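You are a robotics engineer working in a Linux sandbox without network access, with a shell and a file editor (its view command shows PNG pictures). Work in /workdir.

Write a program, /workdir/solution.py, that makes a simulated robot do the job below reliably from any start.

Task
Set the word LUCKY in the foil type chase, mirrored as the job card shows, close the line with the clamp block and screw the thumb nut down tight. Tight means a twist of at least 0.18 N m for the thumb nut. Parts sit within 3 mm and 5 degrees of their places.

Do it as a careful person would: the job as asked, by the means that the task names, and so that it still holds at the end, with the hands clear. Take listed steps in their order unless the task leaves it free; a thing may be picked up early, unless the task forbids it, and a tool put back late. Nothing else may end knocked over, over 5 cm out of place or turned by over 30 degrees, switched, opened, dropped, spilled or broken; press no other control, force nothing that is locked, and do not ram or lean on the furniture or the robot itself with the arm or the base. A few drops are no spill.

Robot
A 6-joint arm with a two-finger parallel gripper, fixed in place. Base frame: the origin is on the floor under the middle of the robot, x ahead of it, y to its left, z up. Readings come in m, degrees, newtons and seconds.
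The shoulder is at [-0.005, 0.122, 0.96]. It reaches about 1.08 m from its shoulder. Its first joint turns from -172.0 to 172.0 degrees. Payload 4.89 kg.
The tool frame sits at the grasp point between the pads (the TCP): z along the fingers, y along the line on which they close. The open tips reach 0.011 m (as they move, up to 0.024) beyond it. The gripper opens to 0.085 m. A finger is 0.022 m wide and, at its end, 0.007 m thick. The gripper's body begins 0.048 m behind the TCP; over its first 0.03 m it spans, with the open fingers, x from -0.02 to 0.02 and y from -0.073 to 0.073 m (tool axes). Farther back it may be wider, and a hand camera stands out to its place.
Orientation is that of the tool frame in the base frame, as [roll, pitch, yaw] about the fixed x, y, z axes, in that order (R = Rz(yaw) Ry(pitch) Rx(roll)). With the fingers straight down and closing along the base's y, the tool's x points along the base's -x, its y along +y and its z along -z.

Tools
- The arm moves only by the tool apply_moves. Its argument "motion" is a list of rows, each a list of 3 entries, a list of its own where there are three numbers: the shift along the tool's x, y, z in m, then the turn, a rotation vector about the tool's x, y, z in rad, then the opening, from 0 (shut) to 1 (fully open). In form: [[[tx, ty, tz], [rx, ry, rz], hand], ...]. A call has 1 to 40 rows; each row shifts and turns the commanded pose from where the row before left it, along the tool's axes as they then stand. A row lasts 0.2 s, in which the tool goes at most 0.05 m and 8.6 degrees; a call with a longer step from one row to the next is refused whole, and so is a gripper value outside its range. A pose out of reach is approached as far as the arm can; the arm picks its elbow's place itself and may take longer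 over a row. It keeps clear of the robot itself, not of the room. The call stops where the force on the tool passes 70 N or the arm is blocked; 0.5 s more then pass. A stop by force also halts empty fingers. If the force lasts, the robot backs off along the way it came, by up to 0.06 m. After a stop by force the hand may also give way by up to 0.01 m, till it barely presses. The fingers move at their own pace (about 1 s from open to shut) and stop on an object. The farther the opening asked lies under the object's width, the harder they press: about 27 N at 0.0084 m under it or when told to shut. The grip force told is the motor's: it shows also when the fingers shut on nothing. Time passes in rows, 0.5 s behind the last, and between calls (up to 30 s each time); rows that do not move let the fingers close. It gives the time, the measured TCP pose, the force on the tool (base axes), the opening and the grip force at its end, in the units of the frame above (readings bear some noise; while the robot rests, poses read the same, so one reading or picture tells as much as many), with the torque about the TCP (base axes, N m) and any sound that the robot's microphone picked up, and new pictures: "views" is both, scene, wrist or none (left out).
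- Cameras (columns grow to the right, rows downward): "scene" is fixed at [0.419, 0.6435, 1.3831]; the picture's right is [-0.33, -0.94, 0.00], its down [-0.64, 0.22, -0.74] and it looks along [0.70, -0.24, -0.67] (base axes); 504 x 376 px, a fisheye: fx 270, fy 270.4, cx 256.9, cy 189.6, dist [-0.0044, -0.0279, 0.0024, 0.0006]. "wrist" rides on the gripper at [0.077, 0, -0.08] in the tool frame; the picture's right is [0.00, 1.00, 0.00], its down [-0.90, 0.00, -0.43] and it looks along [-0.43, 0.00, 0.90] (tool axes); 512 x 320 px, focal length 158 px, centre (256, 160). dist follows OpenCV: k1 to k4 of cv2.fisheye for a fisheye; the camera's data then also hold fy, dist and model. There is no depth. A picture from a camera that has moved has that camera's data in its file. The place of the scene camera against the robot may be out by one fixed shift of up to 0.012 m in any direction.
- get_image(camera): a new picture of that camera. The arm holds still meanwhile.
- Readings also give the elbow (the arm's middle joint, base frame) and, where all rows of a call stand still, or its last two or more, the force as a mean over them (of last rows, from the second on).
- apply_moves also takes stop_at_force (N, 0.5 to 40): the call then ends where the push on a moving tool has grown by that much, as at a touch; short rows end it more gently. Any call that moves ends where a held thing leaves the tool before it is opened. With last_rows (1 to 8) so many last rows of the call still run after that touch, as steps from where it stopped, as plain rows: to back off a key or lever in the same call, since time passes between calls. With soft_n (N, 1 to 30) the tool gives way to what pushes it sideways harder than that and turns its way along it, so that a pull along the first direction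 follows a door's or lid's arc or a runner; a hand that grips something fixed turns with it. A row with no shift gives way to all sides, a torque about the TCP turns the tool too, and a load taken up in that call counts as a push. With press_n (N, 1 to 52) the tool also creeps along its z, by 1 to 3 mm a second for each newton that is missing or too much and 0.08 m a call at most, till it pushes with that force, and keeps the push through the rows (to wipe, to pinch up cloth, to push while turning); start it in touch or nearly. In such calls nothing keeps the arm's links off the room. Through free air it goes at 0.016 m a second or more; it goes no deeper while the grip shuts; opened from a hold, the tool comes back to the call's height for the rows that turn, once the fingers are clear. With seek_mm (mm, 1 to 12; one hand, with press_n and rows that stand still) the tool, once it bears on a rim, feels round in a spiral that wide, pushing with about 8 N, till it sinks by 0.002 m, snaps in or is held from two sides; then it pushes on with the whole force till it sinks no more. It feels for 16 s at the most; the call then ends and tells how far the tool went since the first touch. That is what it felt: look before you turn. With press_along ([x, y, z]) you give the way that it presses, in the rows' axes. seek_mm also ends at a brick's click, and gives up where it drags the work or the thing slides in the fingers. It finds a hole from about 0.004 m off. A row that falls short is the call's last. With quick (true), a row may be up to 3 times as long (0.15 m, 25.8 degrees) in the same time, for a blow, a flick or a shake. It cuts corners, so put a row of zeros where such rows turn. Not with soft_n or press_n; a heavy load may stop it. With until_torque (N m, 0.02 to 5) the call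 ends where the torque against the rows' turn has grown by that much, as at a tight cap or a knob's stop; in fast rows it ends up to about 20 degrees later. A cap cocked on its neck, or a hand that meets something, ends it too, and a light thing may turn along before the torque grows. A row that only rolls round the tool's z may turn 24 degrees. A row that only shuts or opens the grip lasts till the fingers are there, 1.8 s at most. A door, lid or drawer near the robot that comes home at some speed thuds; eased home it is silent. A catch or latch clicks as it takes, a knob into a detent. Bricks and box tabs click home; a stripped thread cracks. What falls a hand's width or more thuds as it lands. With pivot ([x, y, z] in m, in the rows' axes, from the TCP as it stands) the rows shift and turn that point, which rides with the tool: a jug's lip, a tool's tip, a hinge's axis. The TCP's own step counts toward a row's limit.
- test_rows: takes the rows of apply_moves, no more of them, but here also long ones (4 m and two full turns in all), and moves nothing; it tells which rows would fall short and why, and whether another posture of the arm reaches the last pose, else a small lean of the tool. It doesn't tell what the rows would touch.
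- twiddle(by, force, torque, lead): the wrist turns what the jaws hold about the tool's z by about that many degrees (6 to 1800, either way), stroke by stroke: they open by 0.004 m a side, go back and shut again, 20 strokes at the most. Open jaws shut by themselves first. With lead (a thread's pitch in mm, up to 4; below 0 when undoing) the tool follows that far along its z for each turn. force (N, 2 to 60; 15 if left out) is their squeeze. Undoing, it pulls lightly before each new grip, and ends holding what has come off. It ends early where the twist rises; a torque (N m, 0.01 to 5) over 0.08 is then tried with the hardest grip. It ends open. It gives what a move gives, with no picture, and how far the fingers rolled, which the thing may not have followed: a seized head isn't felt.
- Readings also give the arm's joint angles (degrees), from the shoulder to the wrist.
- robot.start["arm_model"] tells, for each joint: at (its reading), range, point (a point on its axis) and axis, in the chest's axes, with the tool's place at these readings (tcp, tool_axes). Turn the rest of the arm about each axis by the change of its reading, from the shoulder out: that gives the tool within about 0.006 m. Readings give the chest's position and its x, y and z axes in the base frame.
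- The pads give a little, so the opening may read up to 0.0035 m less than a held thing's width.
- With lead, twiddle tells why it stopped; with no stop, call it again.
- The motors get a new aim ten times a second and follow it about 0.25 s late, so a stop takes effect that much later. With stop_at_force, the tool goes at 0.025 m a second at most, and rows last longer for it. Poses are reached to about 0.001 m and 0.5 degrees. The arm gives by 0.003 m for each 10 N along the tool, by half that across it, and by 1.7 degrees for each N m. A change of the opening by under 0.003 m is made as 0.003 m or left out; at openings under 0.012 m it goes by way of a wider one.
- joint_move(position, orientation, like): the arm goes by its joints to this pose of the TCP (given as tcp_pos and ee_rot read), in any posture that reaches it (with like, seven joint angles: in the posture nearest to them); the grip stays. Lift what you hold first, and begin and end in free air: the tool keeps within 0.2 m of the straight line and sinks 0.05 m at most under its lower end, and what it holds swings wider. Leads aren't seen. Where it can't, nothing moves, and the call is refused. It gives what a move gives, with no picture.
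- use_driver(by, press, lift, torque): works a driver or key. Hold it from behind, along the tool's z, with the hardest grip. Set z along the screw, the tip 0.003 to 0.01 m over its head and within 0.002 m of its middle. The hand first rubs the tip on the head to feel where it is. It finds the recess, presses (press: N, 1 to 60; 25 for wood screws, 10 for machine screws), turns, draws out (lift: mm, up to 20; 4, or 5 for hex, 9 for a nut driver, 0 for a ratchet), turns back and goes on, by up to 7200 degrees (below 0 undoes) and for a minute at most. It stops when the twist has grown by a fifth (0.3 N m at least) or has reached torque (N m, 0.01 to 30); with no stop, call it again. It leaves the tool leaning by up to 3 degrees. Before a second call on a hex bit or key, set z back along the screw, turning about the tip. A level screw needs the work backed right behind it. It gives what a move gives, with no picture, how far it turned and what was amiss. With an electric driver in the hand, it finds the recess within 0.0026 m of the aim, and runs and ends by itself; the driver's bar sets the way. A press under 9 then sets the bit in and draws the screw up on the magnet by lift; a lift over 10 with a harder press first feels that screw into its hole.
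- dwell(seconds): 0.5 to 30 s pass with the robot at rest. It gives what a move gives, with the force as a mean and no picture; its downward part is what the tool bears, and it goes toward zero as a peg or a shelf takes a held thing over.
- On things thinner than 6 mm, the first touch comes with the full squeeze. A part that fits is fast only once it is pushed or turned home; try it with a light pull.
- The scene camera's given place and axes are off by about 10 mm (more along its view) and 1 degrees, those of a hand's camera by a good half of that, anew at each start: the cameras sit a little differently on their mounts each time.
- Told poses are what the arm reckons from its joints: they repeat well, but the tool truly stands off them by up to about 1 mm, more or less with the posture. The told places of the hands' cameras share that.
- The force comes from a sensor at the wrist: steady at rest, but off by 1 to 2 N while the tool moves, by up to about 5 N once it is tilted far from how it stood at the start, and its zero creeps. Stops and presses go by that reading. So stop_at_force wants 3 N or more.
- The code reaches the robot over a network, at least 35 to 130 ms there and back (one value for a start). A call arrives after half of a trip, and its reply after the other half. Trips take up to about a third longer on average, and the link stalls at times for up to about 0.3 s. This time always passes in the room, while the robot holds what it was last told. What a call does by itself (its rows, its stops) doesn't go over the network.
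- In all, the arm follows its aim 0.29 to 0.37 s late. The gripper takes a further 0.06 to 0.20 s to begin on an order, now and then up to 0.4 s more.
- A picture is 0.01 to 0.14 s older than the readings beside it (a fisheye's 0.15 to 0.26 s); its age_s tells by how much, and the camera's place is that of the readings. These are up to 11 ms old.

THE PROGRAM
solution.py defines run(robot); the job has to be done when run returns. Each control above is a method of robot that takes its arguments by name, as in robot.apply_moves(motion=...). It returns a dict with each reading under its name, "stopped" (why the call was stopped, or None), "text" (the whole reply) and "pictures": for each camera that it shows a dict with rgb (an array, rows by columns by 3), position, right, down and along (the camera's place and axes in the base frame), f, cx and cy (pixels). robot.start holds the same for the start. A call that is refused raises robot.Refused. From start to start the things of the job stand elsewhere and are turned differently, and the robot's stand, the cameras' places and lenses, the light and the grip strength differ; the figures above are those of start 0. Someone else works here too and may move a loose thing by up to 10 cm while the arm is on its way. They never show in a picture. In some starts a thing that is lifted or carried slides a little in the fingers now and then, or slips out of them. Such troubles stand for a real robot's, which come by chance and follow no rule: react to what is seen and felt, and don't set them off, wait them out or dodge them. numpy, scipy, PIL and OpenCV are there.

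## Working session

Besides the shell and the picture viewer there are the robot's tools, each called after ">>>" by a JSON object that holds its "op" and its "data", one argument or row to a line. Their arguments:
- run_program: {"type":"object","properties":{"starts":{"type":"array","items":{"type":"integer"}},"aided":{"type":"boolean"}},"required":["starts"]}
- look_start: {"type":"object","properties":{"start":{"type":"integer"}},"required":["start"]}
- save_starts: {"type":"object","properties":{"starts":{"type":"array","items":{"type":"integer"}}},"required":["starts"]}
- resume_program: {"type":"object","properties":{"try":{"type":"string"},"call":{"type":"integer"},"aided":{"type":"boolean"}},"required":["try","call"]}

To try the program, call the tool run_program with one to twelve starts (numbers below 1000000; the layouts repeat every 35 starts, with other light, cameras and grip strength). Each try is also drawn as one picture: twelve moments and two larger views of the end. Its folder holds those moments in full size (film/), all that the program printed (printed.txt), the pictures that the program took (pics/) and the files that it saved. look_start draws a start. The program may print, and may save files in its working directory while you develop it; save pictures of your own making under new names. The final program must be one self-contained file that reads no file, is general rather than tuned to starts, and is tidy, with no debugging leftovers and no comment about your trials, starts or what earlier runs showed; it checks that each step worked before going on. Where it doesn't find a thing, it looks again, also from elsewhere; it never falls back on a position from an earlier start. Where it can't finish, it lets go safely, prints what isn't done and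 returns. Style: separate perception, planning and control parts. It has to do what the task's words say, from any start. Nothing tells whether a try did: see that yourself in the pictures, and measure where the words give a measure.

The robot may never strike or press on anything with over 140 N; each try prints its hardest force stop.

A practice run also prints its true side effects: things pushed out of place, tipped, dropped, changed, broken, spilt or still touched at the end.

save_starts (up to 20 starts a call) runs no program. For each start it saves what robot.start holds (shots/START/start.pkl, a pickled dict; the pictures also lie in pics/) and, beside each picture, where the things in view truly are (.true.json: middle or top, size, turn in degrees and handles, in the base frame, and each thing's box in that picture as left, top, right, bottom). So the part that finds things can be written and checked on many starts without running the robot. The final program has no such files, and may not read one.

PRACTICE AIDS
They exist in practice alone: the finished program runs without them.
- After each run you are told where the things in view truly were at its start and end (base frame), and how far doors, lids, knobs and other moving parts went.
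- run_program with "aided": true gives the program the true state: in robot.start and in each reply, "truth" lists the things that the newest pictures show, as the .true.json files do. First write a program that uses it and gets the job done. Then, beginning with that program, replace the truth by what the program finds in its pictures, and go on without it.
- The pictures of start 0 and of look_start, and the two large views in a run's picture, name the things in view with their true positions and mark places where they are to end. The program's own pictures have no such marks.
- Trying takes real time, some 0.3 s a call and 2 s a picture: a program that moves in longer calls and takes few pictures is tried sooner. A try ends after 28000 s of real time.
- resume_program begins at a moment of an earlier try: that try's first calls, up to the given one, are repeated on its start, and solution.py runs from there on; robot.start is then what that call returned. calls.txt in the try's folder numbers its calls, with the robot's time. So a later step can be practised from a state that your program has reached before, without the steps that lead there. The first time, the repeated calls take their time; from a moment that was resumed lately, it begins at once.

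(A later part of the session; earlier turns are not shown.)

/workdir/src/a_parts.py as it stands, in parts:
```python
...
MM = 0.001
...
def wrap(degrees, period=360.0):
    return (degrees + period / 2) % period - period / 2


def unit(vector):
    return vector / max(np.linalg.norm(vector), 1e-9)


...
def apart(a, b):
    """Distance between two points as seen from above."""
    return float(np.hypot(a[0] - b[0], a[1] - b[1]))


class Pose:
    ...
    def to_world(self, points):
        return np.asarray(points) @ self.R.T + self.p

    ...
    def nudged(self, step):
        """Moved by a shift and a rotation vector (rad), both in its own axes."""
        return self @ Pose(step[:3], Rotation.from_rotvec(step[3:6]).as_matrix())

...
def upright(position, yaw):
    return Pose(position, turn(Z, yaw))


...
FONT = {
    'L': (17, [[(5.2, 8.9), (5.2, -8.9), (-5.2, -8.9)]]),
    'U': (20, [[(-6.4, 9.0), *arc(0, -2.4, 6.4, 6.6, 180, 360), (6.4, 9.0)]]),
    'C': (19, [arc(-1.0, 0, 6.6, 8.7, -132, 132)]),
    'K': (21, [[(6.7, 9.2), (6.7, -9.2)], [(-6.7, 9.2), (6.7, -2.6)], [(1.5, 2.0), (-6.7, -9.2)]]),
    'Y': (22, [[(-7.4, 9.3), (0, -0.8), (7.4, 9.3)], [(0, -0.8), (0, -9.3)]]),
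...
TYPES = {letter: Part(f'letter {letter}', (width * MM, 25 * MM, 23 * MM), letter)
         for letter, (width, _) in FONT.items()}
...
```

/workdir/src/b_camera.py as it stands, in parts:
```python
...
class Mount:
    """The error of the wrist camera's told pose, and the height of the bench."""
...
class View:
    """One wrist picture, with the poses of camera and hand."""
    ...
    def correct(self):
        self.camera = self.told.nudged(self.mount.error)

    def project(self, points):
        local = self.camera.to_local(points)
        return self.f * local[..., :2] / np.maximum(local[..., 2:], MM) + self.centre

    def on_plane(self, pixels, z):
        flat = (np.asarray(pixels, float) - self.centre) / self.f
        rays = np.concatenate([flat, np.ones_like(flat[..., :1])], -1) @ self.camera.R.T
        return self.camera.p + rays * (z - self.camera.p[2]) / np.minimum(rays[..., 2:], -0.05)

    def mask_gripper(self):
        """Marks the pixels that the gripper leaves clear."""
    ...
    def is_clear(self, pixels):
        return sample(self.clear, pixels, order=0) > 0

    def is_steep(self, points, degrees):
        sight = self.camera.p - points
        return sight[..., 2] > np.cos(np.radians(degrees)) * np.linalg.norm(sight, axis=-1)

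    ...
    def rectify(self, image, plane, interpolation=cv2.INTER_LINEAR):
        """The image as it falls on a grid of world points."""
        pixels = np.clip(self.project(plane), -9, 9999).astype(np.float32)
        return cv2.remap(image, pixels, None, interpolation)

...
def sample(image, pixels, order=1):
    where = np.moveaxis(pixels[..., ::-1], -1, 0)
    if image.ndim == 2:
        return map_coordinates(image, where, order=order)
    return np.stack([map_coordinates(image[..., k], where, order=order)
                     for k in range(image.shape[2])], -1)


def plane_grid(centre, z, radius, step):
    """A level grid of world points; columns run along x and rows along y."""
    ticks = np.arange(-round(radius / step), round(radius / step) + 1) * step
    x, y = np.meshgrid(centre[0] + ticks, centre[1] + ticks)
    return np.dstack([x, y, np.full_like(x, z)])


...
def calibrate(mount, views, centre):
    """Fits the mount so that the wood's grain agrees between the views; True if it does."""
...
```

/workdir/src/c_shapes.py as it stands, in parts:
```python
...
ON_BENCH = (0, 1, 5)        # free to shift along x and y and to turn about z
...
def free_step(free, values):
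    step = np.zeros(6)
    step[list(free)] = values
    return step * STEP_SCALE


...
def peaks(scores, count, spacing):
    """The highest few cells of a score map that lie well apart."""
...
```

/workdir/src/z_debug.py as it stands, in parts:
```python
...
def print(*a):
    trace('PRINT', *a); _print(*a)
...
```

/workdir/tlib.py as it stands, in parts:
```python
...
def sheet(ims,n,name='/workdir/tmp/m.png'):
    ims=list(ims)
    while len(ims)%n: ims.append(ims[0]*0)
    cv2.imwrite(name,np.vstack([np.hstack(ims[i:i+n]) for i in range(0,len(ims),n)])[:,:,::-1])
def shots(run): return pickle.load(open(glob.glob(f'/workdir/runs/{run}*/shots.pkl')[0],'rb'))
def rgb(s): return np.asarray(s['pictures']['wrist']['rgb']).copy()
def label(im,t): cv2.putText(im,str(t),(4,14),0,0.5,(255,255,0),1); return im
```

>>> {"op": "run_program", "data": {
  "starts": [0,2,5,8,25,33,9,19],
  "aided": true
}}

```text
start 0: the program ran to its end; ended at 52 s after 31 calls; force stops 0; side effects: none; picture: runs/012_start0/film.png
truly, at the start (base frame, m): letter y type middle [0.848, 0.135, 0.872], turned -117.0 degrees; letter k type middle [0.956, 0.206, 0.872], turned -117.0 degrees; letter c type middle [0.899, 0.235, 0.872], turned -117.0 degrees; letter u type middle [0.791, 0.164, 0.872], turned -117.0 degrees; letter l type middle [0.905, 0.106, 0.872], turned -117.0 degrees; clamp block middle [0.551, -0.078, 0.859], turned -79.0 degrees; thumb nut middle [0.511, -0.155, 0.858], turned -180.0 degrees
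truly, at the end (base frame, m): letter y type middle [0.848, 0.135, 0.872], turned -117.0 degrees; letter k type middle [0.956, 0.206, 0.872], turned -117.0 degrees; letter c type middle [0.899, 0.235, 0.872], turned -117.0 degrees; letter u type middle [0.791, 0.164, 0.872], turned -117.0 degrees; letter l type middle [0.905, 0.106, 0.872], turned -117.0 degrees; clamp block middle [0.551, -0.078, 0.859], turned -79.0 degrees; thumb nut middle [0.511, -0.155, 0.858], turned -180.0 degrees; letter v type middle [0.842, 0.264, 0.872], turned -117.0 degrees; type board middle [0.873, 0.185, 0.855], turned -117.0 degrees; letter t type middle [0.93, 0.156, 0.872], turned -117.0 degrees; type chase middle [0.693, 0.021, 0.87], turned -135.0 degrees; jewel case lid middle [1.061, -0.028, 0.889], turned to -0.0 degrees (shut 0.0, open 98.0); jewel case middle [1.061, -0.028, 0.864], turned -135.0 degrees; favour tin lid middle [1.188, 0.099, 0.894], turned -135.0 degrees; favour tin middle [1.188, 0.099, 0.873], turned -135.0 degrees; star bow middle [0.912, -0.092, 0.862], turned 45.0 degrees
truly, parts that move: jewel case lid turns from 0 (shut) to 98 (open) degrees: -0 at the start, -0 to -0 on the way, -0 at the end; ribbon winder reel table turns from 0 (shut) to 360 (open) degrees: 0 at the start, 0 to 0 on the way, 0 at the end

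start 2: the program ran to its end; ended at 60 s after 35 calls; force stops 0; side effects: none; picture: runs/012_start2/film.png
truly, at the start (base frame, m): letter y type middle [0.738, 0.215, 0.872], turned -136.0 degrees; letter k type middle [0.863, 0.246, 0.872], turned -136.0 degrees; letter c type middle [0.819, 0.292, 0.872], turned -136.0 degrees; letter u type middle [0.694, 0.261, 0.872], turned -136.0 degrees; letter l type middle [0.782, 0.168, 0.872], turned -136.0 degrees; clamp block middle [0.414, -0.15, 0.859], turned -88.0 degrees; thumb nut middle [0.562, 0.144, 0.858], turned 173.0 degrees
truly, at the end (base frame, m): letter y type middle [0.738, 0.215, 0.872], turned -136.0 degrees; letter k type middle [0.863, 0.246, 0.872], turned -136.0 degrees; letter c type middle [0.819, 0.292, 0.872], turned -136.0 degrees; letter u type middle [0.694, 0.261, 0.872], turned -136.0 degrees; letter l type middle [0.782, 0.168, 0.872], turned -136.0 degrees; clamp block middle [0.414, -0.15, 0.859], turned -88.0 degrees; thumb nut middle [0.562, 0.144, 0.858], turned 173.0 degrees; letter v type middle [0.775, 0.338, 0.872], turned -136.0 degrees; type board middle [0.778, 0.253, 0.855], turned -136.0 degrees; letter t type middle [0.823, 0.207, 0.872], turned -136.0 degrees; type chase middle [0.622, 0.092, 0.87], turned -135.0 degrees; jewel case lid middle [0.99, 0.042, 0.889], turned to -0.0 degrees (shut 0.0, open 98.0); jewel case middle [0.99, 0.042, 0.864], turned -135.0 degrees; star bow middle [0.841, -0.021, 0.862], turned 45.0 degrees; favour tin lid middle [1.117, 0.169, 0.894], turned -135.0 degrees; favour tin middle [1.117, 0.169, 0.873], turned -135.0 degrees
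truly, parts that move: jewel case lid turns from 0 (shut) to 98 (open) degrees: -0 at the start, -0 to -0 on the way, -0 at the end; ribbon winder reel table turns from 0 (shut) to 360 (open) degrees: 0 at the start, 0 to 0 on the way, 0 at the end

start 5: the program ran to its end; ended at 49 s after 30 calls; force stops 0; side effects: none; picture: runs/012_start5/film.png
truly, at the start (base frame, m): letter y type middle [0.569, -0.485, 0.872], turned 172.0 degrees; letter k type middle [0.671, -0.564, 0.872], turned 172.0 degrees; letter c type middle [0.68, -0.501, 0.872], turned 172.0 degrees; letter u type middle [0.578, -0.422, 0.872], turned 172.0 degrees; letter l type middle [0.56, -0.549, 0.872], turned 172.0 degrees; clamp block middle [0.068, -0.411, 0.859], turned 128.0 degrees; thumb nut middle [0.202, -0.477, 0.858], turned -140.0 degrees; job card middle [0.253, -0.605, 0.875], turned -177.0 degrees; type chase middle [0.355, -0.475, 0.87], turned 180.0 degrees
truly, at the end (base frame, m): letter y type middle [0.569, -0.485, 0.872], turned 172.0 degrees; letter k type middle [0.671, -0.564, 0.872], turned 172.0 degrees; letter c type middle [0.68, -0.501, 0.872], turned 172.0 degrees; letter u type middle [0.578, -0.422, 0.872], turned 172.0 degrees; letter l type middle [0.56, -0.549, 0.872], turned 172.0 degrees; thumb nut middle [0.202, -0.477, 0.858], turned -140.0 degrees; letter v type middle [0.689, -0.437, 0.872], turned 172.0 degrees; type board middle [0.624, -0.493, 0.855], turned 172.0 degrees; letter t type middle [0.616, -0.556, 0.872], turned 172.0 degrees; favour tin lid middle [0.76, -0.77, 0.894], turned -180.0 degrees; favour tin middle [0.76, -0.77, 0.873], turned -180.0 degrees; jewel case lid middle [0.58, -0.77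, 0.889], turned to -0.0 degrees (shut 0.0, open 98.0); jewel case middle [0.58, -0.77, 0.864], turned 180.0 degrees; type chase middle [0.355, -0.475, 0.87], turned 180.0 degrees; star bow middle [0.43, -0.71, 0.862], turned 0.0 degrees; ring case lid middle [0.9, -0.77, 0.893], turned to -0.0 degrees (shut 0.0, open 98.0)
truly, parts that move: jewel case lid turns from 0 (shut) to 98 (open) degrees: -0 at the start, -0 to -0 on the way, -0 at the end; ring case lid turns from 0 (shut) to 98 (open) degrees: -0 at the start, -0 to -0 on the way, -0 at the end

start 8: the program ran to its end; ended at 50 s after 31 calls; force stops 0; side effects: none; picture: runs/012_start8/film.png
truly, at the start (base frame, m): letter y type middle [0.657, -0.462, 0.872], turned 178.0 degrees; letter k type middle [0.767, -0.53, 0.872], turned 178.0 degrees; letter c type middle [0.769, -0.466, 0.872], turned 178.0 degrees; letter u type middle [0.659, -0.398, 0.872], turned 178.0 degrees; letter l type middle [0.655, -0.526, 0.872], turned 178.0 degrees; clamp block middle [0.247, -0.626, 0.859], turned -95.0 degrees; thumb nut middle [0.279, -0.452, 0.858], turned 15.0 degrees; type chase middle [0.455, -0.475, 0.87], turned 180.0 degrees; job card middle [0.47, -0.595, 0.875], turned -177.0 degrees; letter t type middle [0.711, -0.528, 0.872], turned 178.0 degrees; type board middle [0.713, -0.464, 0.855], turned 178.0 degrees; star bow middle [0.53, -0.71, 0.862], turned 0.0 degrees; letter v type middle [0.771, -0.402, 0.872], turned 178.0 degrees
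truly, at the end (base frame, m): letter y type middle [0.657, -0.462, 0.872], turned 178.0 degrees; letter k type middle [0.767, -0.53, 0.872], turned 178.0 degrees; letter c type middle [0.769, -0.466, 0.872], turned 178.0 degrees; letter u type middle [0.659, -0.398, 0.872], turned 178.0 degrees; letter l type middle [0.655, -0.526, 0.872], turned 178.0 degrees; letter v type middle [0.771, -0.402, 0.872], turned 178.0 degrees; type board middle [0.713, -0.464, 0.855], turned 178.0 degrees; letter t type middle [0.711, -0.528, 0.872], turned 178.0 degrees; favour tin lid middle [0.86, -0.77, 0.894], turned -180.0 degrees; jewel case lid middle [0.68, -0.77, 0.889], turned to -0.0 degrees (shut 0.0, open 98.0); type chase middle [0.455, -0.475, 0.87], turned 180.0 degrees; favour tin middle [0.86, -0.77, 0.873], turned -180.0 degrees; jewel case middle [0.68, -0.77, 0.864], turned 180.0 degrees; job card middle [0.47, -0.595, 0.875], turned -177.0 degrees; ring case lid middle [1.0, -0.77, 0.893], turned to -0.0 degrees (shut 0.0, open 98.0); ring case middle [1.0, -0.77, 0.865], turned 180.0 degrees
truly, parts that move: jewel case lid turns from 0 (shut) to 98 (open) degrees: -0 at the start, -0 to -0 on the way, -0 at the end; ribbon winder reel table turns from 0 (shut) to 360 (open) degrees: 0 at the start, 0 to 0 on the way, 0 at the end; ring case lid turns from 0 (shut) to 98 (open) degrees: -0 at the start, -0 to -0 on the way, -0 at the end

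start 25: the program ran to its end; ended at 43 s after 29 calls; force stops 0; side effects: none; picture: runs/012_start25/film.png
truly, at the start (base frame, m): letter y type middle [0.496, 0.463, 0.872], turned -1.0 degrees; letter k type middle [0.384, 0.529, 0.872], turned -1.0 degrees; letter c type middle [0.384, 0.465, 0.872], turned -1.0 degrees; letter u type middle [0.495, 0.399, 0.872], turned -1.0 degrees; letter l type middle [0.496, 0.527, 0.872], turned -1.0 degrees; clamp block middle [0.978, 0.544, 0.859], turned -122.0 degrees; thumb nut middle [0.697, 0.339, 0.858], turned 74.0 degrees; letter v type middle [0.383, 0.401, 0.872], turned -1.0 degrees; type board middle [0.44, 0.464, 0.855], turned -1.0 degrees; letter t type middle [0.44, 0.528, 0.872], turned -1.0 degrees; favour tin lid middle [0.29, 0.72, 0.894], turned 0.0 degrees
truly, at the end (base frame, m): letter y type middle [0.496, 0.463, 0.872], turned -1.0 degrees; letter k type middle [0.384, 0.529, 0.872], turned -1.0 degrees; letter c type middle [0.384, 0.465, 0.872], turned -1.0 degrees; letter l type middle [0.496, 0.527, 0.872], turned -1.0 degrees; clamp block middle [0.978, 0.544, 0.859], turned -122.0 degrees; letter v type middle [0.383, 0.401, 0.872], turned -1.0 degrees; type board middle [0.44, 0.464, 0.855], turned -1.0 degrees; letter t type middle [0.44, 0.528, 0.872], turned -1.0 degrees; jewel case lid middle [0.47, 0.72, 0.889], turned to -0.0 degrees (shut 0.0, open 98.0); favour tin lid middle [0.29, 0.72, 0.894], turned 0.0 degrees; favour tin middle [0.29, 0.72, 0.873], turned 0.0 degrees; jewel case middle [0.47, 0.72, 0.864], turned 0.0 degrees; star bow middle [0.62, 0.66, 0.862], turned 180.0 degrees; type chase middle [0.695, 0.425, 0.87], turned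 0.0 degrees; job card middle [0.7, 0.548, 0.875], turned -1.0 degrees; ring case lid middle [0.15, 0.72, 0.893], turned to -0.0 degrees (shut 0.0, open 98.0)
truly, parts that move: jewel case lid turns from 0 (shut) to 98 (open) degrees: -0 at the start, -0 to -0 on the way, -0 at the end; ring case lid turns from 0 (shut) to 98 (open) degrees: -0 at the start, -0 to -0 on the way, -0 at the end

start 33: the program ran to its end; ended at 54 s after 31 calls; force stops 0; side effects: none; picture: runs/012_start33/film.png
truly, at the start (base frame, m): letter y type middle [0.572, 0.101, 0.872], turned -67.0 degrees; letter k type middle [0.586, 0.229, 0.872], turned -67.0 degrees; letter c type middle [0.528, 0.203, 0.872], turned -67.0 degrees; letter u type middle [0.513, 0.075, 0.872], turned -67.0 degrees; letter l type middle [0.631, 0.126, 0.872], turned -67.0 degrees; clamp block middle [0.79, -0.183, 0.859], turned 113.0 degrees; thumb nut middle [0.855, -0.233, 0.858], turned 132.0 degrees; type chase middle [0.721, -0.05, 0.87], turned -45.0 degrees; type board middle [0.55, 0.152, 0.855], turned -67.0 degrees; letter t type middle [0.609, 0.177, 0.872], turned -67.0 degrees; job card middle [0.844, 0.004, 0.875], turned -47.0 degrees; letter v type middle [0.469, 0.178, 0.872], turned -67.0 degrees
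truly, at the end (base frame, m): letter y type middle [0.572, 0.101, 0.872], turned -67.0 degrees; letter k type middle [0.586, 0.229, 0.872], turned -67.0 degrees; letter c type middle [0.528, 0.203, 0.872], turned -67.0 degrees; letter u type middle [0.513, 0.075, 0.872], turned -67.0 degrees; letter l type middle [0.631, 0.126, 0.872], turned -67.0 degrees; clamp block middle [0.82, -0.241, 0.859], turned 112.0 degrees; thumb nut middle [0.855, -0.233, 0.858], turned 132.0 degrees; letter v type middle [0.469, 0.178, 0.872], turned -67.0 degrees; type board middle [0.55, 0.152, 0.855], turned -67.0 degrees; letter t type middle [0.609, 0.177, 0.872], turned -67.0 degrees; favour tin lid middle [0.643, 0.445, 0.894], turned -45.0 degrees; jewel case lid middle [0.771, 0.318, 0.889], turned to -0.0 degrees (shut 0.0, open 98.0); favour tin middle [0.643, 0.445, 0.873], turned -45.0 degrees; jewel case middle [0.771, 0.318, 0.864], turned -45.0 degrees; star bow middle [0.834, 0.17, 0.862], turned 135.0 degrees; type chase middle [0.721, -0.05, 0.87], turned -45.0 degrees
truly, parts that move: jewel case lid turns from 0 (shut) to 98 (open) degrees: -0 at the start, -0 to -0 on the way, -0 at the end

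start 9: the program ran to its end; ended at 53 s after 32 calls; force stops 0; side effects: none; picture: runs/012_start9/film.png
truly, at the start (base frame, m): letter y type middle [0.873, 0.111, 0.872], turned -128.0 degrees; letter k type middle [0.993, 0.159, 0.872], turned -128.0 degrees; letter c type middle [0.942, 0.199, 0.872], turned -128.0 degrees; letter u type middle [0.823, 0.151, 0.872], turned -128.0 degrees; letter l type middle [0.923, 0.072, 0.872], turned -128.0 degrees; clamp block middle [0.595, -0.109, 0.859], turned -147.0 degrees; thumb nut middle [0.67, 0.032, 0.858], turned -40.0 degrees; type chase middle [0.728, -0.014, 0.87], turned -135.0 degrees; letter v type middle [0.892, 0.239, 0.872], turned -128.0 degrees; type board middle [0.908, 0.155, 0.855], turned -128.0 degrees; job card middle [0.811, -0.092, 0.875], turned -135.0 degrees
truly, at the end (base frame, m): letter y type middle [0.873, 0.111, 0.872], turned -128.0 degrees; letter k type middle [0.993, 0.159, 0.872], turned -128.0 degrees; letter c type middle [0.942, 0.199, 0.872], turned -128.0 degrees; letter u type middle [0.823, 0.151, 0.872], turned -128.0 degrees; letter l type middle [0.923, 0.072, 0.872], turned -128.0 degrees; thumb nut middle [0.67, 0.032, 0.858], turned -40.0 degrees; letter v type middle [0.892, 0.239, 0.872], turned -128.0 degrees; type board middle [0.908, 0.155, 0.855], turned -128.0 degrees; letter t type middle [0.958, 0.115, 0.872], turned -128.0 degrees; favour tin lid middle [1.223, 0.063, 0.894], turned -135.0 degrees; jewel case lid middle [1.096, -0.064, 0.889], turned to -0.0 degrees (shut 0.0, open 98.0); favour tin middle [1.223, 0.063, 0.873], turned -135.0 degrees; jewel case middle [1.096, -0.064, 0.864], turned -135.0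 degrees; type chase middle [0.728, -0.014, 0.87], turned -135.0 degrees; star bow middle [0.947, -0.127, 0.862], turned 45.0 degrees; job card middle [0.811, -0.092, 0.875], turned -135.0 degrees
truly, parts that move: jewel case lid turns from 0 (shut) to 98 (open) degrees: -0 at the start, -0 to -0 on the way, -0 at the end

start 19: the program ran to its end; ended at 52 s after 32 calls; force stops 0; side effects: none; picture: runs/012_start19/film.png
truly, at the start (base frame, m): letter y type middle [0.811, 0.248, 0.872], turned -143.0 degrees; letter k type middle [0.939, 0.264, 0.872], turned -143.0 degrees; letter c type middle [0.901, 0.315, 0.872], turned -143.0 degrees; letter u type middle [0.773, 0.299, 0.872], turned -143.0 degrees; letter l type middle [0.85, 0.197, 0.872], turned -143.0 degrees; clamp block middle [0.527, -0.045, 0.859], turned -176.0 degrees; thumb nut middle [0.477, -0.001, 0.858], turned 143.0 degrees
truly, at the end (base frame, m): letter y type middle [0.811, 0.248, 0.872], turned -143.0 degrees; letter k type middle [0.939, 0.264, 0.872], turned -143.0 degrees; letter c type middle [0.901, 0.315, 0.872], turned -143.0 degrees; letter u type middle [0.773, 0.299, 0.872], turned -143.0 degrees; letter l type middle [0.85, 0.197, 0.872], turned -143.0 degrees; clamp block middle [0.527, -0.045, 0.859], turned -176.0 degrees; thumb nut middle [0.477, -0.001, 0.858], turned 143.0 degrees; letter v type middle [0.862, 0.366, 0.872], turned -143.0 degrees; type board middle [0.856, 0.282, 0.855], turned -143.0 degrees; letter t type middle [0.895, 0.23, 0.872], turned -143.0 degrees; favour tin lid middle [1.153, 0.205, 0.894], turned -135.0 degrees; favour tin middle [1.153, 0.205, 0.873], turned -135.0 degrees; jewel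 case lid middle [1.025, 0.078, 0.889], turned to -0.0 degrees (shut 0.0, open 98.0); jewel case middle [1.025, 0.078, 0.864], turned -135.0 degrees; star bow middle [0.877, 0.014, 0.862], turned 45.0 degrees; type chase middle [0.658, 0.127, 0.87], turned -135.0 degrees
truly, parts that move: jewel case lid turns from 0 (shut) to 98 (open) degrees: -0 at the start, -0 to -0 on the way, -0 at the end; ribbon winder reel table turns from 0 (shut) to 360 (open) degrees: 0 at the start, 0 to 0 on the way, 0 at the end
```

```bash
cd /workdir && for s in 0 2 5 8 25 33 9 19; do echo == $s; grep -v '^   #' runs/012_start$s/log.txt | sed 's/array//g' | cut -c1-190; done
```

```text
== 0
spot [(([0.69, 0.02]), 45, 0.74, 0.74), (([0.69, 0.02]), 45, 0.66, 0.66), (([0.68, 0.01]), 45, 0.55, 0.55), (([0.68, 0.03]), 43, 0.33, 0.27)]
spot [(([0.69, 0.02]), 45, 0.66, 0.66), (([0.7 , 0.03]), 45, 0.49, 0.48), (([0.68, 0.03]), 45, 0.38, 0.35), (([0.68, 0.01]), 45, 0.47, 0.47)]
calib 344 0.366 [2.35 5.44 2.43] [ 0.13  0.09 -0.28] -0.611 [0.12 0.13 0.24 0.4  0.73 1.62 0.14]
settle [(([693.47,  19.75, 849.39]), 44.94, 0.71), (([693.24,  19.54, 849.39]), -135.08, 1.06)]
calib 751 0.39 [2.26 5.25 2.41] [ 0.08  0.13 -0.33] -0.321 [0.05 0.09 0.11 0.19 0.16 0.1  0.1 ]
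settle [(([693.22,  19.57, 849.68]), -135.01, 1.03), (([693.48,  19.79, 849.68]), 45.01, 0.69)]
cpu 7.869
== 2
spot [(([0.55, 0.3 ]), 45, 0.32, 0.0), (([0.65, 0.73]), 57, 0.26, 0.03), (([0.62, 0.16]), 45, 0.47, 0.18), (([0.7 , 0.31]), 43, 0.42, 0.19)]
spot [(([0.51, 0.54]), 44, 0.3, 0.24), (([0.5 , 0.55]), 47, 0.2, 0.14), (([0.59, 0.47]), 45, 0.22, 0.02), (([0.46, 0.41]), 136, 0.23, 0.22)]
spot [(([0.63, 0.09]), 45, 0.6, 0.6), (([0.62, 0.11]), 45, 0.36, 0.33), (([0.64, 0.11]), 47, 0.37, 0.36), (([ 0.71, -0.02]), 44, 0.33, 0.07)]
spot [(([0.63, 0.09]), 45, 0.56, 0.56), (([0.65, 0.12]), 45, 0.45, 0.42), (([0.62, 0.1 ]), 41, 0.28, 0.28), (([0.64, 0.1 ]), 45, 0.39, 0.38)]
calib 123 0.235 [ 2.76 -5.55 -5.21] [-0.01 -0.44  0.04] -0.222 [0.22 0.22 0.48 0.57 0.93 2.01 0.23]
settle [(([626.45,  94.65, 849.78]), 44.52, 0.61), (([622.22,  90.52, 849.78]), -135.47, 1.05)]
calib 450 0.309 [ 2.62 -4.77 -5.6 ] [ 0.08 -0.38 -0.36] 0.637 [0.09 0.11 0.14 0.25 0.25 0.13 0.13]
settle [(([622.36,  90.39, 850.64]), -135.07, 1.03), (([622.51,  90.55, 850.64]), 44.95, 0.65)]
cpu 10.722
== 5
spot [(([ 0.35, -0.48]), 0, 0.61, 0.61), (([ 0.35, -0.48]), 0, 0.56, 0.56), (([ 0.36, -0.48]), 0, 0.57, 0.57), (([ 0.23, -0.61]), 3, 0.5, 0.01)]
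spot [(([ 0.35, -0.48]), 0, 0.66, 0.66), (([ 0.37, -0.48]), 0, 0.46, 0.45), (([ 0.35, -0.47]), 0, 0.45, 0.45), (([ 0.35, -0.48]), 0, 0.52, 0.52)]
calib 524 0.267 [ 1.67  3.6  -3.51] [ 0.48 -0.13  0.44] 0.328 [0.09 0.12 0.18 0.29 0.54 1.12 0.11]
settle [(([ 354.6 , -476.34,  850.33]), -0.24, 0.71), (([ 354.41, -476.3 ,  850.33]), 179.74, 1.12)]
calib 1272 0.355 [ 1.38  3.49 -3.33] [ 0.45 -0.01  0.22] 0.413 [0.04 0.07 0.07 0.16 0.14 0.08 0.07]
settle [(([ 354.4 , -476.31,  850.41]), 179.99, 1.12), (([ 354.64, -476.34,  850.41]), 0.0, 0.71)]
unreachable [ 0.07 -0.41  0.93]
unreachable [ 0.08 -0.43  0.93]
unreachable [ 0.09 -0.41  0.95]
cpu 8.415
== 8
spot [(([ 0.46, -0.47]), 0, 0.74, 0.74), (([ 0.46, -0.47]), 0, 0.74, 0.74), (([ 0.45, -0.47]), 0, 0.56, 0.56), (([ 0.43, -0.54]), 1, 0.42, 0.3)]
spot [(([ 0.46, -0.47]), 0, 0.67, 0.67), (([ 0.47, -0.47]), 0, 0.49, 0.48), (([ 0.43, -0.54]), 0, 0.32, 0.23), (([ 0.51, -0.54]), -1, 0.31, 0.21)]
calib 247 0.331 [-2.31  0.02  2.17] [-0.39 -0.13 -0.36] -0.217 [0.16 0.19 0.28 0.48 0.74 1.44 0.16]
settle [(([ 455.54, -473.85,  849.78]), 0.13, 0.65), (([ 455.26, -473.86,  849.78]), -179.9, 1.02)]
calib 608 0.369 [-2.22  0.28  1.12] [-0.37 -0.16 -0.29] -0.038 [0.07 0.11 0.11 0.24 0.21 0.11 0.1 ]
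settle [(([ 455.1 , -473.88,  849.96]), -179.98, 1.07), (([ 455.52, -473.87,  849.96]), 0.04, 0.68)]
cpu 6.695
== 25
spot [(([0.7 , 0.42]), 0, 0.65, 0.65), (([0.69, 0.42]), 0, 0.53, 0.53), (([0.71, 0.42]), 0, 0.65, 0.65), (([0.73, 0.42]), 0, 0.5, 0.49)]
spot [(([0.7 , 0.42]), 0, 0.6, 0.6), (([0.71, 0.42]), 0, 0.46, 0.46), (([0.74, 0.5 ]), 1, 0.24, 0.17), (([0.67, 0.5 ]), -1, 0.26, 0.19)]
calib 319 0.27 [ 1.16 -1.94  4.76] [ 0.18  0.13 -0.15] -0.24 [0.11 0.11 0.35 0.44 0.55 1.28 0.11]
settle [(([696.06, 424.81, 849.76]), -0.03, 1.05), (([696.06, 424.8 , 849.76]), 179.97, 0.69)]
calib 912 0.289 [ 1.43 -1.9   5.53] [ 0.22  0.12 -0.16] -0.618 [0.06 0.06 0.08 0.22 0.19 0.1  0.06]
settle [(([696.12, 424.97, 849.38]), -0.03, 1.0), (([695.81, 424.97, 849.38]), 179.96, 0.67)]
unreachable [0.98 0.54 0.93]
unreachable [0.99 0.56 0.93]
unreachable [1.01 0.59 0.92]
unreachable [0.97 0.56 0.95]
cpu 7.823
== 33
spot [(([ 0.73, -0.05]), 135, 0.68, 0.68), (([ 0.72, -0.04]), 135, 0.58, 0.58), (([ 0.73, -0.03]), 135, 0.4, 0.33), (([ 0.73, -0.05]), 135, 0.68, 0.68)]
spot [(([ 0.73, -0.05]), 136, 0.64, 0.64), (([ 0.71, -0.04]), 135, 0.49, 0.48), (([ 0.84, -0.05]), 136, 0.27, 0.19), (([0.79, 0.01]), 132, 0.27, 0.15)]
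calib 220 0.36 [-0.17 -3.5   2.81] [ 0.46 -0.27  0.51] -0.362 [0.16 0.17 0.4  0.71 0.68 1.59 0.13]
settle [(([722.2 , -48.13, 849.64]), 134.88, 0.7), (([722.07, -47.96, 849.64]), -45.13, 1.03)]
calib 612 0.387 [ 0.19 -3.52  2.75] [ 0.43 -0.29  0.37] -0.573 [0.08 0.07 0.1  0.28 0.26 0.12 0.07]
settle [(([722.18, -47.83, 849.43]), -44.99, 1.04), (([722.14, -47.84, 849.43]), 135.02, 0.72)]
cpu 6.673
== 9
spot [(([ 0.73, -0.02]), 45, 0.68, 0.68), (([ 0.73, -0.02]), 45, 0.61, 0.61), (([ 0.73, -0.02]), 45, 0.67, 0.67), (([ 0.72, -0.02]), 43, 0.33, 0.28)]
spot [(([ 0.73, -0.02]), 45, 0.61, 0.61), (([ 0.74, -0.01]), 45, 0.43, 0.42), (([ 0.72, -0.01]), 45, 0.38, 0.37), (([ 0.82, -0.02]), 49, 0.39, 0.15)]
calib 201 0.198 [ 1.38 -1.36 -5.08] [-0.19  0.42  0.1 ] -0.386 [0.15 0.15 0.26 0.41 0.68 1.3  0.13]
settle [(([730.14, -15.18, 849.61]), 44.9, 0.69), (([729.93, -15.36, 849.61]), -135.12, 1.09)]
calib 490 0.29 [ 1.38 -0.52 -5.81] [-0.09  0.42 -0.05] 0.175 [0.08 0.11 0.12 0.27 0.25 0.18 0.12]
settle [(([729.98, -15.48, 850.18]), -134.97, 1.09), (([730.19, -15.29, 850.18]), 45.05, 0.7)]
unreachable [0.94 0.2  0.94]
cpu 6.613
== 19
spot [(([0.66, 0.14]), 45, 0.63, 0.63), (([0.65, 0.14]), 39, 0.33, 0.33), (([0.67, 0.15]), 45, 0.54, 0.52), (([0.67, 0.12]), 41, 0.43, 0.3)]
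spot [(([0.66, 0.13]), 45, 0.58, 0.58), (([0.67, 0.14]), 45, 0.45, 0.44), (([0.71, 0.17]), 45, 0.39, 0.32), (([0.65, 0.14]), 43, 0.29, 0.24)]
calib 346 0.335 [ 2.67 -3.34  0.5 ] [-0.03 -0.43 -0.27] 0.024 [0.15 0.13 0.24 0.4  0.75 1.46 0.13]
settle [(([657.19, 128.92, 850.02]), 45.15, 0.64), (([657.09, 128.8 , 850.02]), -134.82, 0.96)]
calib 693 0.344 [ 2.69 -3.22 -0.3 ] [-0.02 -0.45 -0.21] -0.059 [0.06 0.09 0.11 0.24 0.18 0.12 0.09]
settle [(([656.94, 128.67, 849.94]), -134.93, 1.0), (([657.03, 128.75, 849.94]), 45.05, 0.66)]
unreachable [0.9  0.32 0.94]
cpu 6.924
```

```bash
cd /workdir && grep -B1 unreach runs/012_start5/log.txt | cut -c1-200; grep -B3 unreach runs/012_start5/log.txt | head -2; python - <<'E'
from tlib import *
ims=[]
for s in (0,5,8,33,9,19):
    a=shots(f'012_start{s}')
    k=[i for i,x in enumerate(a) if x['opening']<0.06][0]
    ims+=[label(rgb(a[i]),f'{s}:{i}') for i in (k-2,k-1)]
sheet(ims,3)
E
```

```text
   #18 test_rows row 5 (row 5: the arm would meet the robot's body; short by 0.01 m and 2.0 degrees; no clear posture reaches t
unreachable [ 0.07 -0.41  0.93]
   #19 test_rows row 3, 4, 5, 6 (row 3: the arm would meet the robot's body; short by 0.012 m and 3.0 degrees; no clear posture
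unreachable [ 0.08 -0.43  0.93]
--
   #22 test_rows row 11, 12, 13 (row 11: the arm would meet the robot's body; short by 0.004 m and 6.0 degrees; no clear postur
unreachable [ 0.09 -0.41  0.95]
settle [(array([ 354.4 , -476.31,  850.41]), 179.99, 1.12), (array([ 354.64, -476.34,  850.41]), 0.0, 0.71)]
   #17 apply 1 t 33.4 [ 149.9 -451.2 1029.7] [-179.7   10.1  101.1] F [0.9 0.1 0.1] T [ 0.    0.13 -0.02] op 45.3 
```

View /workdir/tmp/m.png

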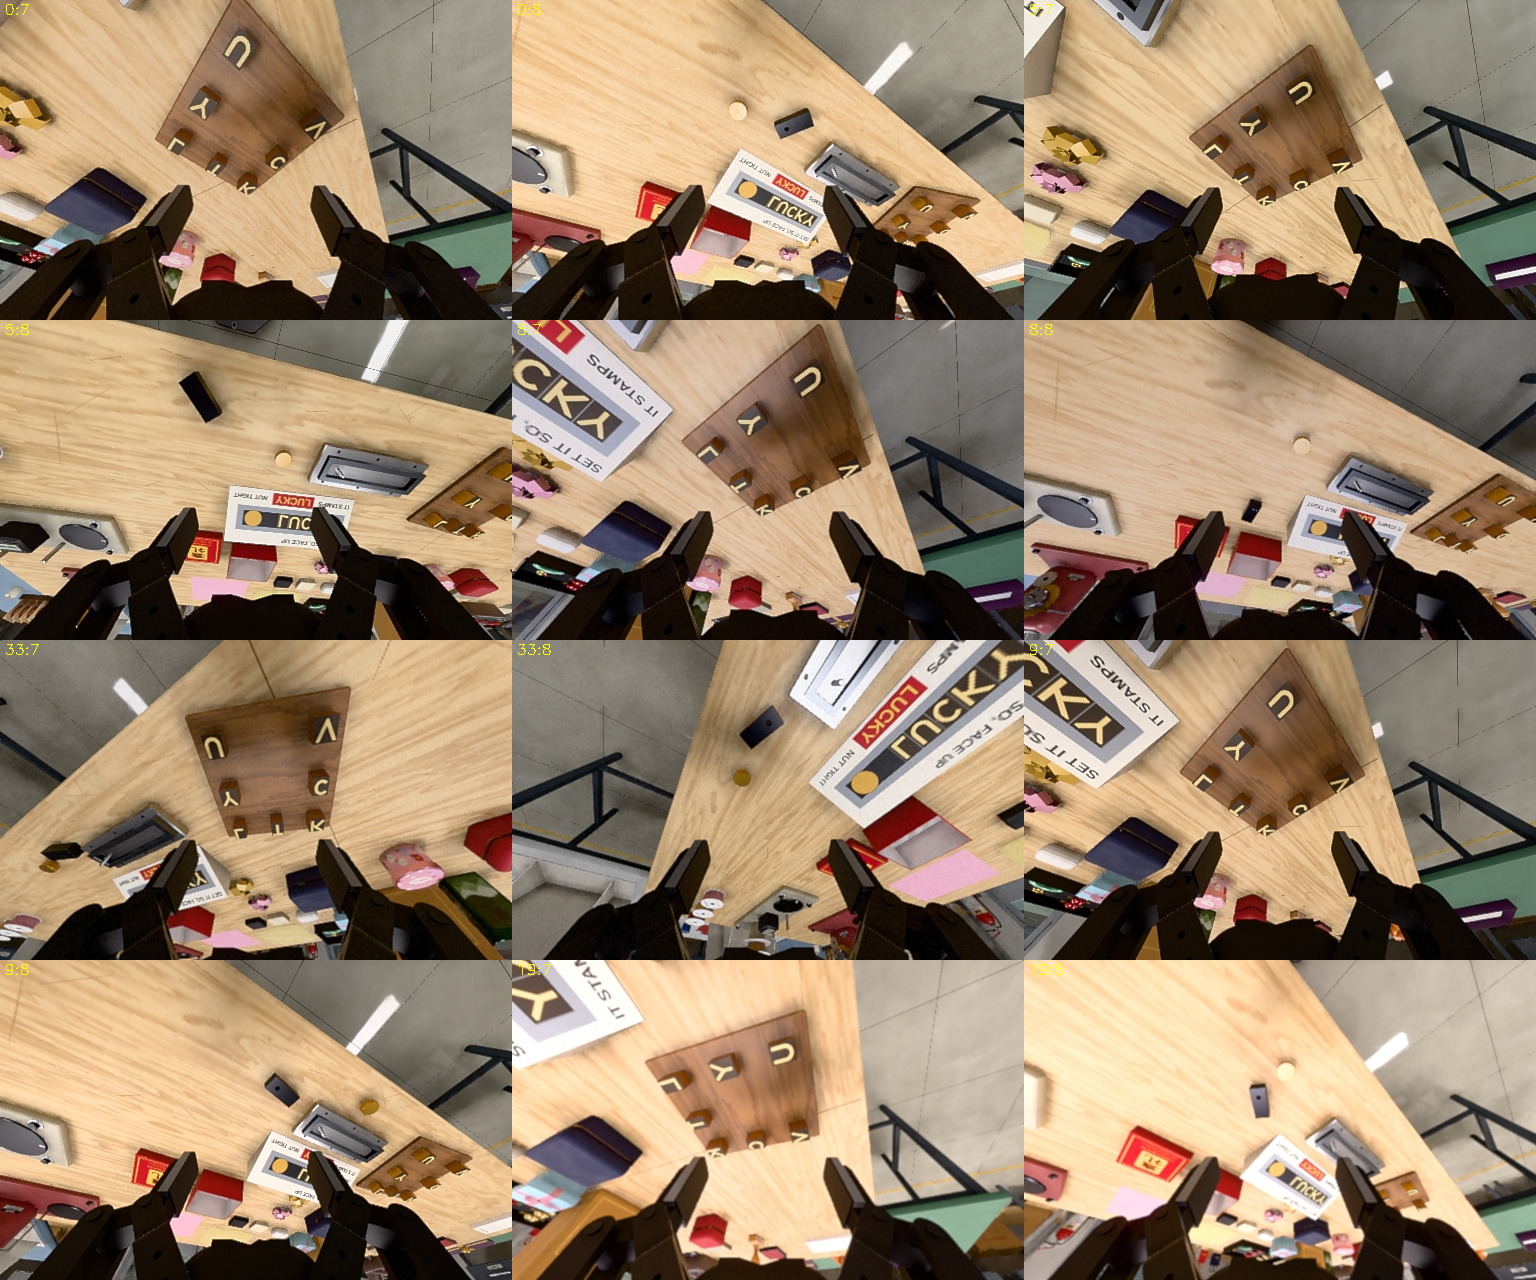

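```bash
cd /workdir && cat > src/c_tglyph.py <<'E'

# ======================================================================== perception: letters

@lru_cache(maxsize=None)
def letter_face(letter, step):
    """A grid of points on the type's top, and how far each lies outside the ink."""
    half = TYPES[letter].half
    x, y = (np.arange(-n, n + 1) * step for n in ((half[:2] - 0.6 * MM) // step))
    points = np.dstack([*np.meshgrid(x, y), np.full((len(y), len(x)), half[2] - 0.2 * MM)])
    outside = np.full(points.shape[:2], 1.0)
    for stroke in FONT[letter][1]:
        corners = np.array(stroke) * MM
        for a, b in zip(corners, corners[1:]):
            along, offsets = unit(b - a), points[..., :2] - (a + b) / 2
            past_end = np.abs(offsets @ along) - np.linalg.norm(b - a) / 2 - 0.9 * MM
            beside = np.abs(offsets @ (-along[1], along[0])) - 1.6 * MM
            outside = np.minimum(outside, np.maximum(past_end, beside))
    return points, outside


def ink(outside, view, point):
    """The letter as blurred as the view shows it at that point."""
    pixel = np.linalg.norm(point - view.camera.p) / view.f
    return 1 / (1 + np.exp(outside / (0.4 * pixel)))


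def standardised(values):
    return (values - values.mean()) / (values.std() + 1e-6)


class Glyph:
    """Compares a type's letter with what one view shows near a pose."""

    def __init__(self, view, part, pose):
        points, outside = letter_face(part.letter, 0.7 * MM)
        seen = view.is_clear(view.project(pose.to_world(points)))
        self.view, self.points, self.enough = view, points[seen], seen.mean() > 0.6
        self.expected = standardised(ink(outside[seen], view, pose.p)) if self.enough else None

    def misfit(self, pose):
        shades = sample(self.view.rgb[..., 1], self.view.project(pose.to_world(self.points)))
        return (standardised(shades) - self.expected) / np.sqrt(2 * len(shades))

    def match(self, pose):
        return float(1 - np.sum(self.misfit(pose) ** 2)) if self.enough else 0.0


def fit_letter(view, part, pose, free=ON_BENCH):
    """Moves the pose until the letter lies on the one in the picture; gives it and the match."""
    def misfit(values):
        return np.append(glyph.misfit(pose.nudged(free_step(free, values - 1))), 0.003 * (values - 1))

    glyph = Glyph(view, part, pose)
    if glyph.enough:
        fit = least_squares(misfit, np.ones(len(free)), diff_step=0.1, max_nfev=25, xtol=1e-3)
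        pose = pose.nudged(free_step(free, fit.x - 1))
    return pose, glyph.match(pose)


def scan_letter(view, part, centre, radius, count, step=1.2 * MM):
    """Rough poses, at the height of the centre, at which the letter matches best."""
    points, outside = letter_face(part.letter, step)
    template = ink(outside, view, centre).astype('f4')
    grid = plane_grid((0, 0), points[0, 0, 2], radius, step)
    found = []
    for yaw in np.arange(0, 90, 11.25):
        frame = upright(centre, yaw)
        plane = frame.to_world(grid)
        image = view.rectify(view.rgb[..., 1], plane)
        usable = view.rectify(view.clear, plane, cv2.INTER_NEAREST) * view.is_steep(plane, 58)
        for quarter in range(4):
            turned = np.rot90(template, -quarter).copy()
            scores = cv2.matchTemplate(image, turned, cv2.TM_CCOEFF_NORMED)
            rows, cols = (n // 2 for n in turned.shape)
            scores *= cv2.erode(usable, np.ones((9, 9)))[rows:-rows, cols:-cols]
            found += [(scores[row, col], upright((*plane[row + rows, col + cols, :2], centre[2]),
                                                 yaw + 90 * quarter))
                      for row, col in peaks(scores, 2, 0.015 / step)]
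    poses = []
    for _, pose in sorted(found, key=lambda entry: -entry[0]):
        if all(apart(pose.p, other.p) > 0.012 for other in poses):
            poses.append(pose)
    return poses[:count]
E
cat >> tlib.py <<'E'
def load(run,upto=9):
    a=shots(run); m=Mount(); V=[View(x,m) if x.get('pictures') else None for x in a]; truth={}
    for x in a[::-1]:
        for t in x.get('truth',[]): truth[t['name']]=t
    k=[i for i,x in enumerate(a) if x['opening']<0.06][0]
    g=globals(); tr=g['trace']; g['trace']=lambda *a:0
    calibrate(m,V[1:k],np.array(truth['type chase']['centre'])); g['trace']=tr
    for v in V: v.correct(); v.mask_gripper()
    return a,V,truth,k
E
cat > t1.py <<'E'
from tlib import *
for s in (0,2,5,8,25,33,9,19):
    a,V,T,k=load(f'012_start{s}'); v=V[k-2]; bz=v.mount.bench_z
    c=np.array(T['type board']['centre']); c[2]=bz+0.0215; t0=time.time()
    print('start',s,end=': ')
    for L in 'LUCKY':
        part=TYPES[L]; tr=T[f'letter {L.lower()} type']
        R=[fit_letter(v,part,p) for p in scan_letter(v,part,c,0.2,3)]
        R.sort(key=lambda r:-r[1])
        print(L,'%.2f %.2f'%(R[0][1],R[1][1]),((R[0][0].p-tr['centre'])[:2]*1000).round(),round(wrap(R[0][0].yaw-tr['yaw'])),end=' | ')
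    print('%.1fs'%(time.time()-t0))
    for v in V[-3:]:
        L=min('LUC',key=lambda L:apart(T[f'letter {L.lower()} type']['centre'],v.hand.p)); tr=T[f'letter {L.lower()} type']; c=np.array(tr['centre']); c[2]=bz+0.0215
        out={}
        for M in TYPES: out[M]=round(fit_letter(v,TYPES[M],scan_letter(v,TYPES[M],c,0.022,1)[0])[1],2)
        p,m=fit_letter(v,TYPES[L],upright(c,tr['yaw']),(0,1,2,5)); p6,m6=fit_letter(v,TYPES[L],p,range(6))
        print('    ',L,out,'free z',((p.p-c)*1000).round(1),round(wrap(p.yaw-tr['yaw']),1),'%.2f'%m,'tilt %.1f'%np.degrees(np.arccos(p6.R[2,2])),'levels',[round(fit_letter(v,TYPES[L],upright(v.on_plane(v.project(c+Z*.0115),c[2]+.0115+dz)-Z*.0115,tr['yaw']))[1],2) for dz in(-.01,0,.006)])
E
python t1.py
```

```text
start 0: L 0.91 0.83 [ 0. -2.] 0 | U 0.97 0.64 [ 0. -2.] 0 | C 0.97 0.65 [-0. -2.] 0 | K 0.87 0.68 [-0. -2.] -1 | Y 0.98 0.78 [ 0. -2.] 0 | 0.9s
     U {'L': 0.75, 'U': 0.98, 'C': 0.68, 'K': 0.52, 'Y': 0.64, 'T': 0.78, 'V': 0.62} free z [-0.  -2.9  2.1] -0.3 0.98 tilt 2.0 levels [0.89, 0.98, 0.97]
     L {'L': 0.98, 'U': 0.65, 'C': 0.63, 'K': 0.54, 'Y': 0.7, 'T': 0.85, 'V': 0.55} free z [ 0.4 -2.6  1.6] 0.1 0.98 tilt 1.8 levels [0.94, 0.98, 0.98]
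     C {'L': 0.61, 'U': 0.6, 'C': 0.98, 'K': 0.51, 'Y': 0.6, 'T': 0.5, 'V': 0.51} free z [-0.2 -2.5  0.7] -0.9 0.98 tilt 1.5 levels [0.94, 0.98, 0.95]
start 2: L 0.96 0.86 [ 1. -1.] -1 | U 0.97 0.67 [ 0. -2.] 0 | C 0.95 0.68 [-0. -1.] -1 | K 0.84 0.66 [ 0. -2.] -1 | Y 0.97 0.85 [ 0. -2.] 0 | 1.1s
     U {'L': 0.68, 'U': 0.97, 'C': 0.63, 'K': 0.56, 'Y': 0.66, 'T': 0.7, 'V': 0.59} free z [ 0.1 -1.7  0.3] 0.3 0.97 tilt 1.6 levels [0.9, 0.96, 0.94]
     L {'L': 0.96, 'U': 0.74, 'C': 0.64, 'K': 0.54, 'Y': 0.68, 'T': 0.83, 'V': 0.62} free z [ 0.4 -1.1  1.1] -0.7 0.96 tilt 6.6 levels [0.95, 0.96, 0.94]
     C {'L': 0.6, 'U': 0.55, 'C': 0.98, 'K': 0.55, 'Y': 0.6, 'T': 0.54, 'V': 0.51} free z [ 0.1 -1.1 -0.3] -1.0 0.98 tilt 1.3 levels [0.94, 0.98, 0.93]
start 5: L 0.90 0.85 [ 0. -2.] 0 | U 0.98 0.64 [-1. -2.] 1 | C 0.91 0.67 [-1. -1.] 1 | K 0.79 0.67 [-0. -2.] -1 | Y 0.97 0.73 [-0. -2.] 0 | 1.1s
     U {'L': 0.73, 'U': 0.97, 'C': 0.65, 'K': 0.56, 'Y': 0.63, 'T': 0.77, 'V': 0.6} free z [-1.9 -1.5  1.6] 0.7 0.97 tilt 2.2 levels [0.92, 0.97, 0.94]
     L {'L': 0.97, 'U': 0.71, 'C': 0.64, 'K': 0.56, 'Y': 0.7, 'T': 0.84, 'V': 0.52} free z [-1.  -1.4  1.1] -0.6 0.97 tilt 0.0 levels [0.95, 0.97, 0.96]
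     C {'L': 0.6, 'U': 0.56, 'C': 0.98, 'K': 0.52, 'Y': 0.58, 'T': 0.54, 'V': 0.51} free z [-1.6 -1.1  1.1] 0.0 0.97 tilt 3.2 levels [0.94, 0.98, 0.94]
start 8: L 0.97 0.87 [1. 0.] 0 | U 0.98 0.67 [0. 0.] 0 | C 0.88 0.66 [-0.  1.] 1 | K 0.82 0.80 [-0.  1.] -1 | Y 0.96 0.86 [0. 1.] 0 | 1.0s
     U {'L': 0.77, 'U': 0.94, 'C': 0.66, 'K': 0.54, 'Y': 0.66, 'T': 0.75, 'V': 0.59} free z [-0.   0.6  0.8] 1.1 0.95 tilt 1.2 levels [0.89, 0.94, 0.92]
     L {'L': 0.95, 'U': 0.7, 'C': 0.63, 'K': 0.54, 'Y': 0.67, 'T': 0.84, 'V': 0.66} free z [-0.6  0.6  2.4] 0.6 0.96 tilt 1.5 levels [0.92, 0.95, 0.95]
     C {'L': 0.61, 'U': 0.58, 'C': 0.97, 'K': 0.53, 'Y': 0.59, 'T': 0.52, 'V': 0.51} free z [ 0.2  1.6 -0.1] 0.6 0.97 tilt 0.3 levels [0.93, 0.97, 0.94]
start 25: L 0.83 0.82 [-49.   1.] 179 | U 0.96 0.70 [1. 1.] 0 | C 0.97 0.63 [1. 0.] 1 | K 0.86 0.65 [1. 0.] -1 | Y 0.93 0.78 [1. 1.] 0 | 1.0s
     U {'L': 0.69, 'U': 0.95, 'C': 0.56, 'K': 0.47, 'Y': 0.62, 'T': 0.76, 'V': 0.6} free z [0.8 1.2 0.5] 0.8 0.95 tilt 1.5 levels [0.89, 0.95, 0.92]
     L {'L': 0.95, 'U': 0.59, 'C': 0.58, 'K': 0.52, 'Y': 0.56, 'T': 0.69, 'V': 0.46} free z [-0.6  0.9  2.6] 0.4 0.96 tilt 5.5 levels [0.92, 0.95, 0.95]
     C {'L': 0.7, 'U': 0.57, 'C': 0.94, 'K': 0.63, 'Y': 0.58, 'T': 0.58, 'V': 0.47} free z [ 1.5 -0.1 -0.7] -0.6 0.94 tilt 1.4 levels [0.91, 0.94, 0.91]
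start 33: L 0.84 0.82 [1. 2.] 1 | U 0.97 0.65 [2. 2.] 0 | C 0.97 0.69 [1. 2.] 1 | K 0.85 0.66 [2. 1.] -2 | Y 0.97 0.76 [2. 1.] 0 | 1.1s
     U {'L': 0.64, 'U': 0.96, 'C': 0.65, 'K': 0.51, 'Y': 0.67, 'T': 0.77, 'V': 0.61} free z [1.7 2.1 0.7] 0.1 0.96 tilt 0.3 levels [0.89, 0.96, 0.94]
     L {'L': 0.96, 'U': 0.61, 'C': 0.6, 'K': 0.49, 'Y': 0.57, 'T': 0.69, 'V': 0.41} free z [0.9 2.3 1.3] 0.5 0.96 tilt 4.4 levels [0.92, 0.96, 0.96]
     C {'L': 0.63, 'U': 0.56, 'C': 0.97, 'K': 0.5, 'Y': 0.56, 'T': 0.55, 'V': 0.46} free z [-0.1  2.7 -1.2] 0.5 0.97 tilt 0.0 levels [0.93, 0.97, 0.93]
start 9: L 0.89 0.86 [ 2. -2.] 0 | U 0.98 0.68 [ 2. -2.] 0 | C 0.96 0.66 [ 2. -2.] 0 | K 0.83 0.81 [ 2. -1.] -1 | Y 0.98 0.87 [ 2. -2.] 0 | 0.9s
     U {'L': 0.75, 'U': 0.97, 'C': 0.66, 'K': 0.53, 'Y': 0.63, 'T': 0.78, 'V': 0.61} free z [ 1.8 -1.6  0.8] -0.3 0.97 tilt 0.5 levels [0.91, 0.97, 0.95]
     L {'L': 0.97, 'U': 0.67, 'C': 0.61, 'K': 0.54, 'Y': 0.7, 'T': 0.86, 'V': 0.65} free z [ 1.6 -2.3  2.2] -0.0 0.97 tilt 1.4 levels [0.94, 0.97, 0.96]
     C {'L': 0.65, 'U': 0.61, 'C': 0.98, 'K': 0.5, 'Y': 0.6, 'T': 0.52, 'V': 0.5} free z [ 2.8 -0.7 -0.9] 0.2 0.98 tilt 1.0 levels [0.91, 0.98, 0.92]
start 19: L 0.86 0.81 [-1.  1.] 0 | U 0.97 0.69 [-1.  1.] 0 | C 0.79 0.70 [-1.  1.] 2 | K 0.69 0.63 [-0.  1.] 0 | Y 0.97 0.86 [-0.  1.] 0 | 0.9s
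     U {'L': 0.71, 'U': 0.93, 'C': 0.66, 'K': 0.55, 'Y': 0.59, 'T': 0.75, 'V': 0.62} free z [-1.2  0.6  1.9] 0.7 0.93 tilt 1.0 levels [0.88, 0.93, 0.92]
     L {'L': 0.95, 'U': 0.7, 'C': 0.64, 'K': 0.53, 'Y': 0.7, 'T': 0.83, 'V': 0.51} free z [-0.8  0.9  1.5] -0.9 0.95 tilt 3.6 levels [0.93, 0.95, 0.95]
     C {'L': 0.66, 'U': 0.61, 'C': 0.92, 'K': 0.49, 'Y': 0.57, 'T': 0.56, 'V': 0.49} free z [ 0.5  2.1 -2.2] 0.4 0.93 tilt 2.4 levels [0.88, 0.92, 0.85]
```

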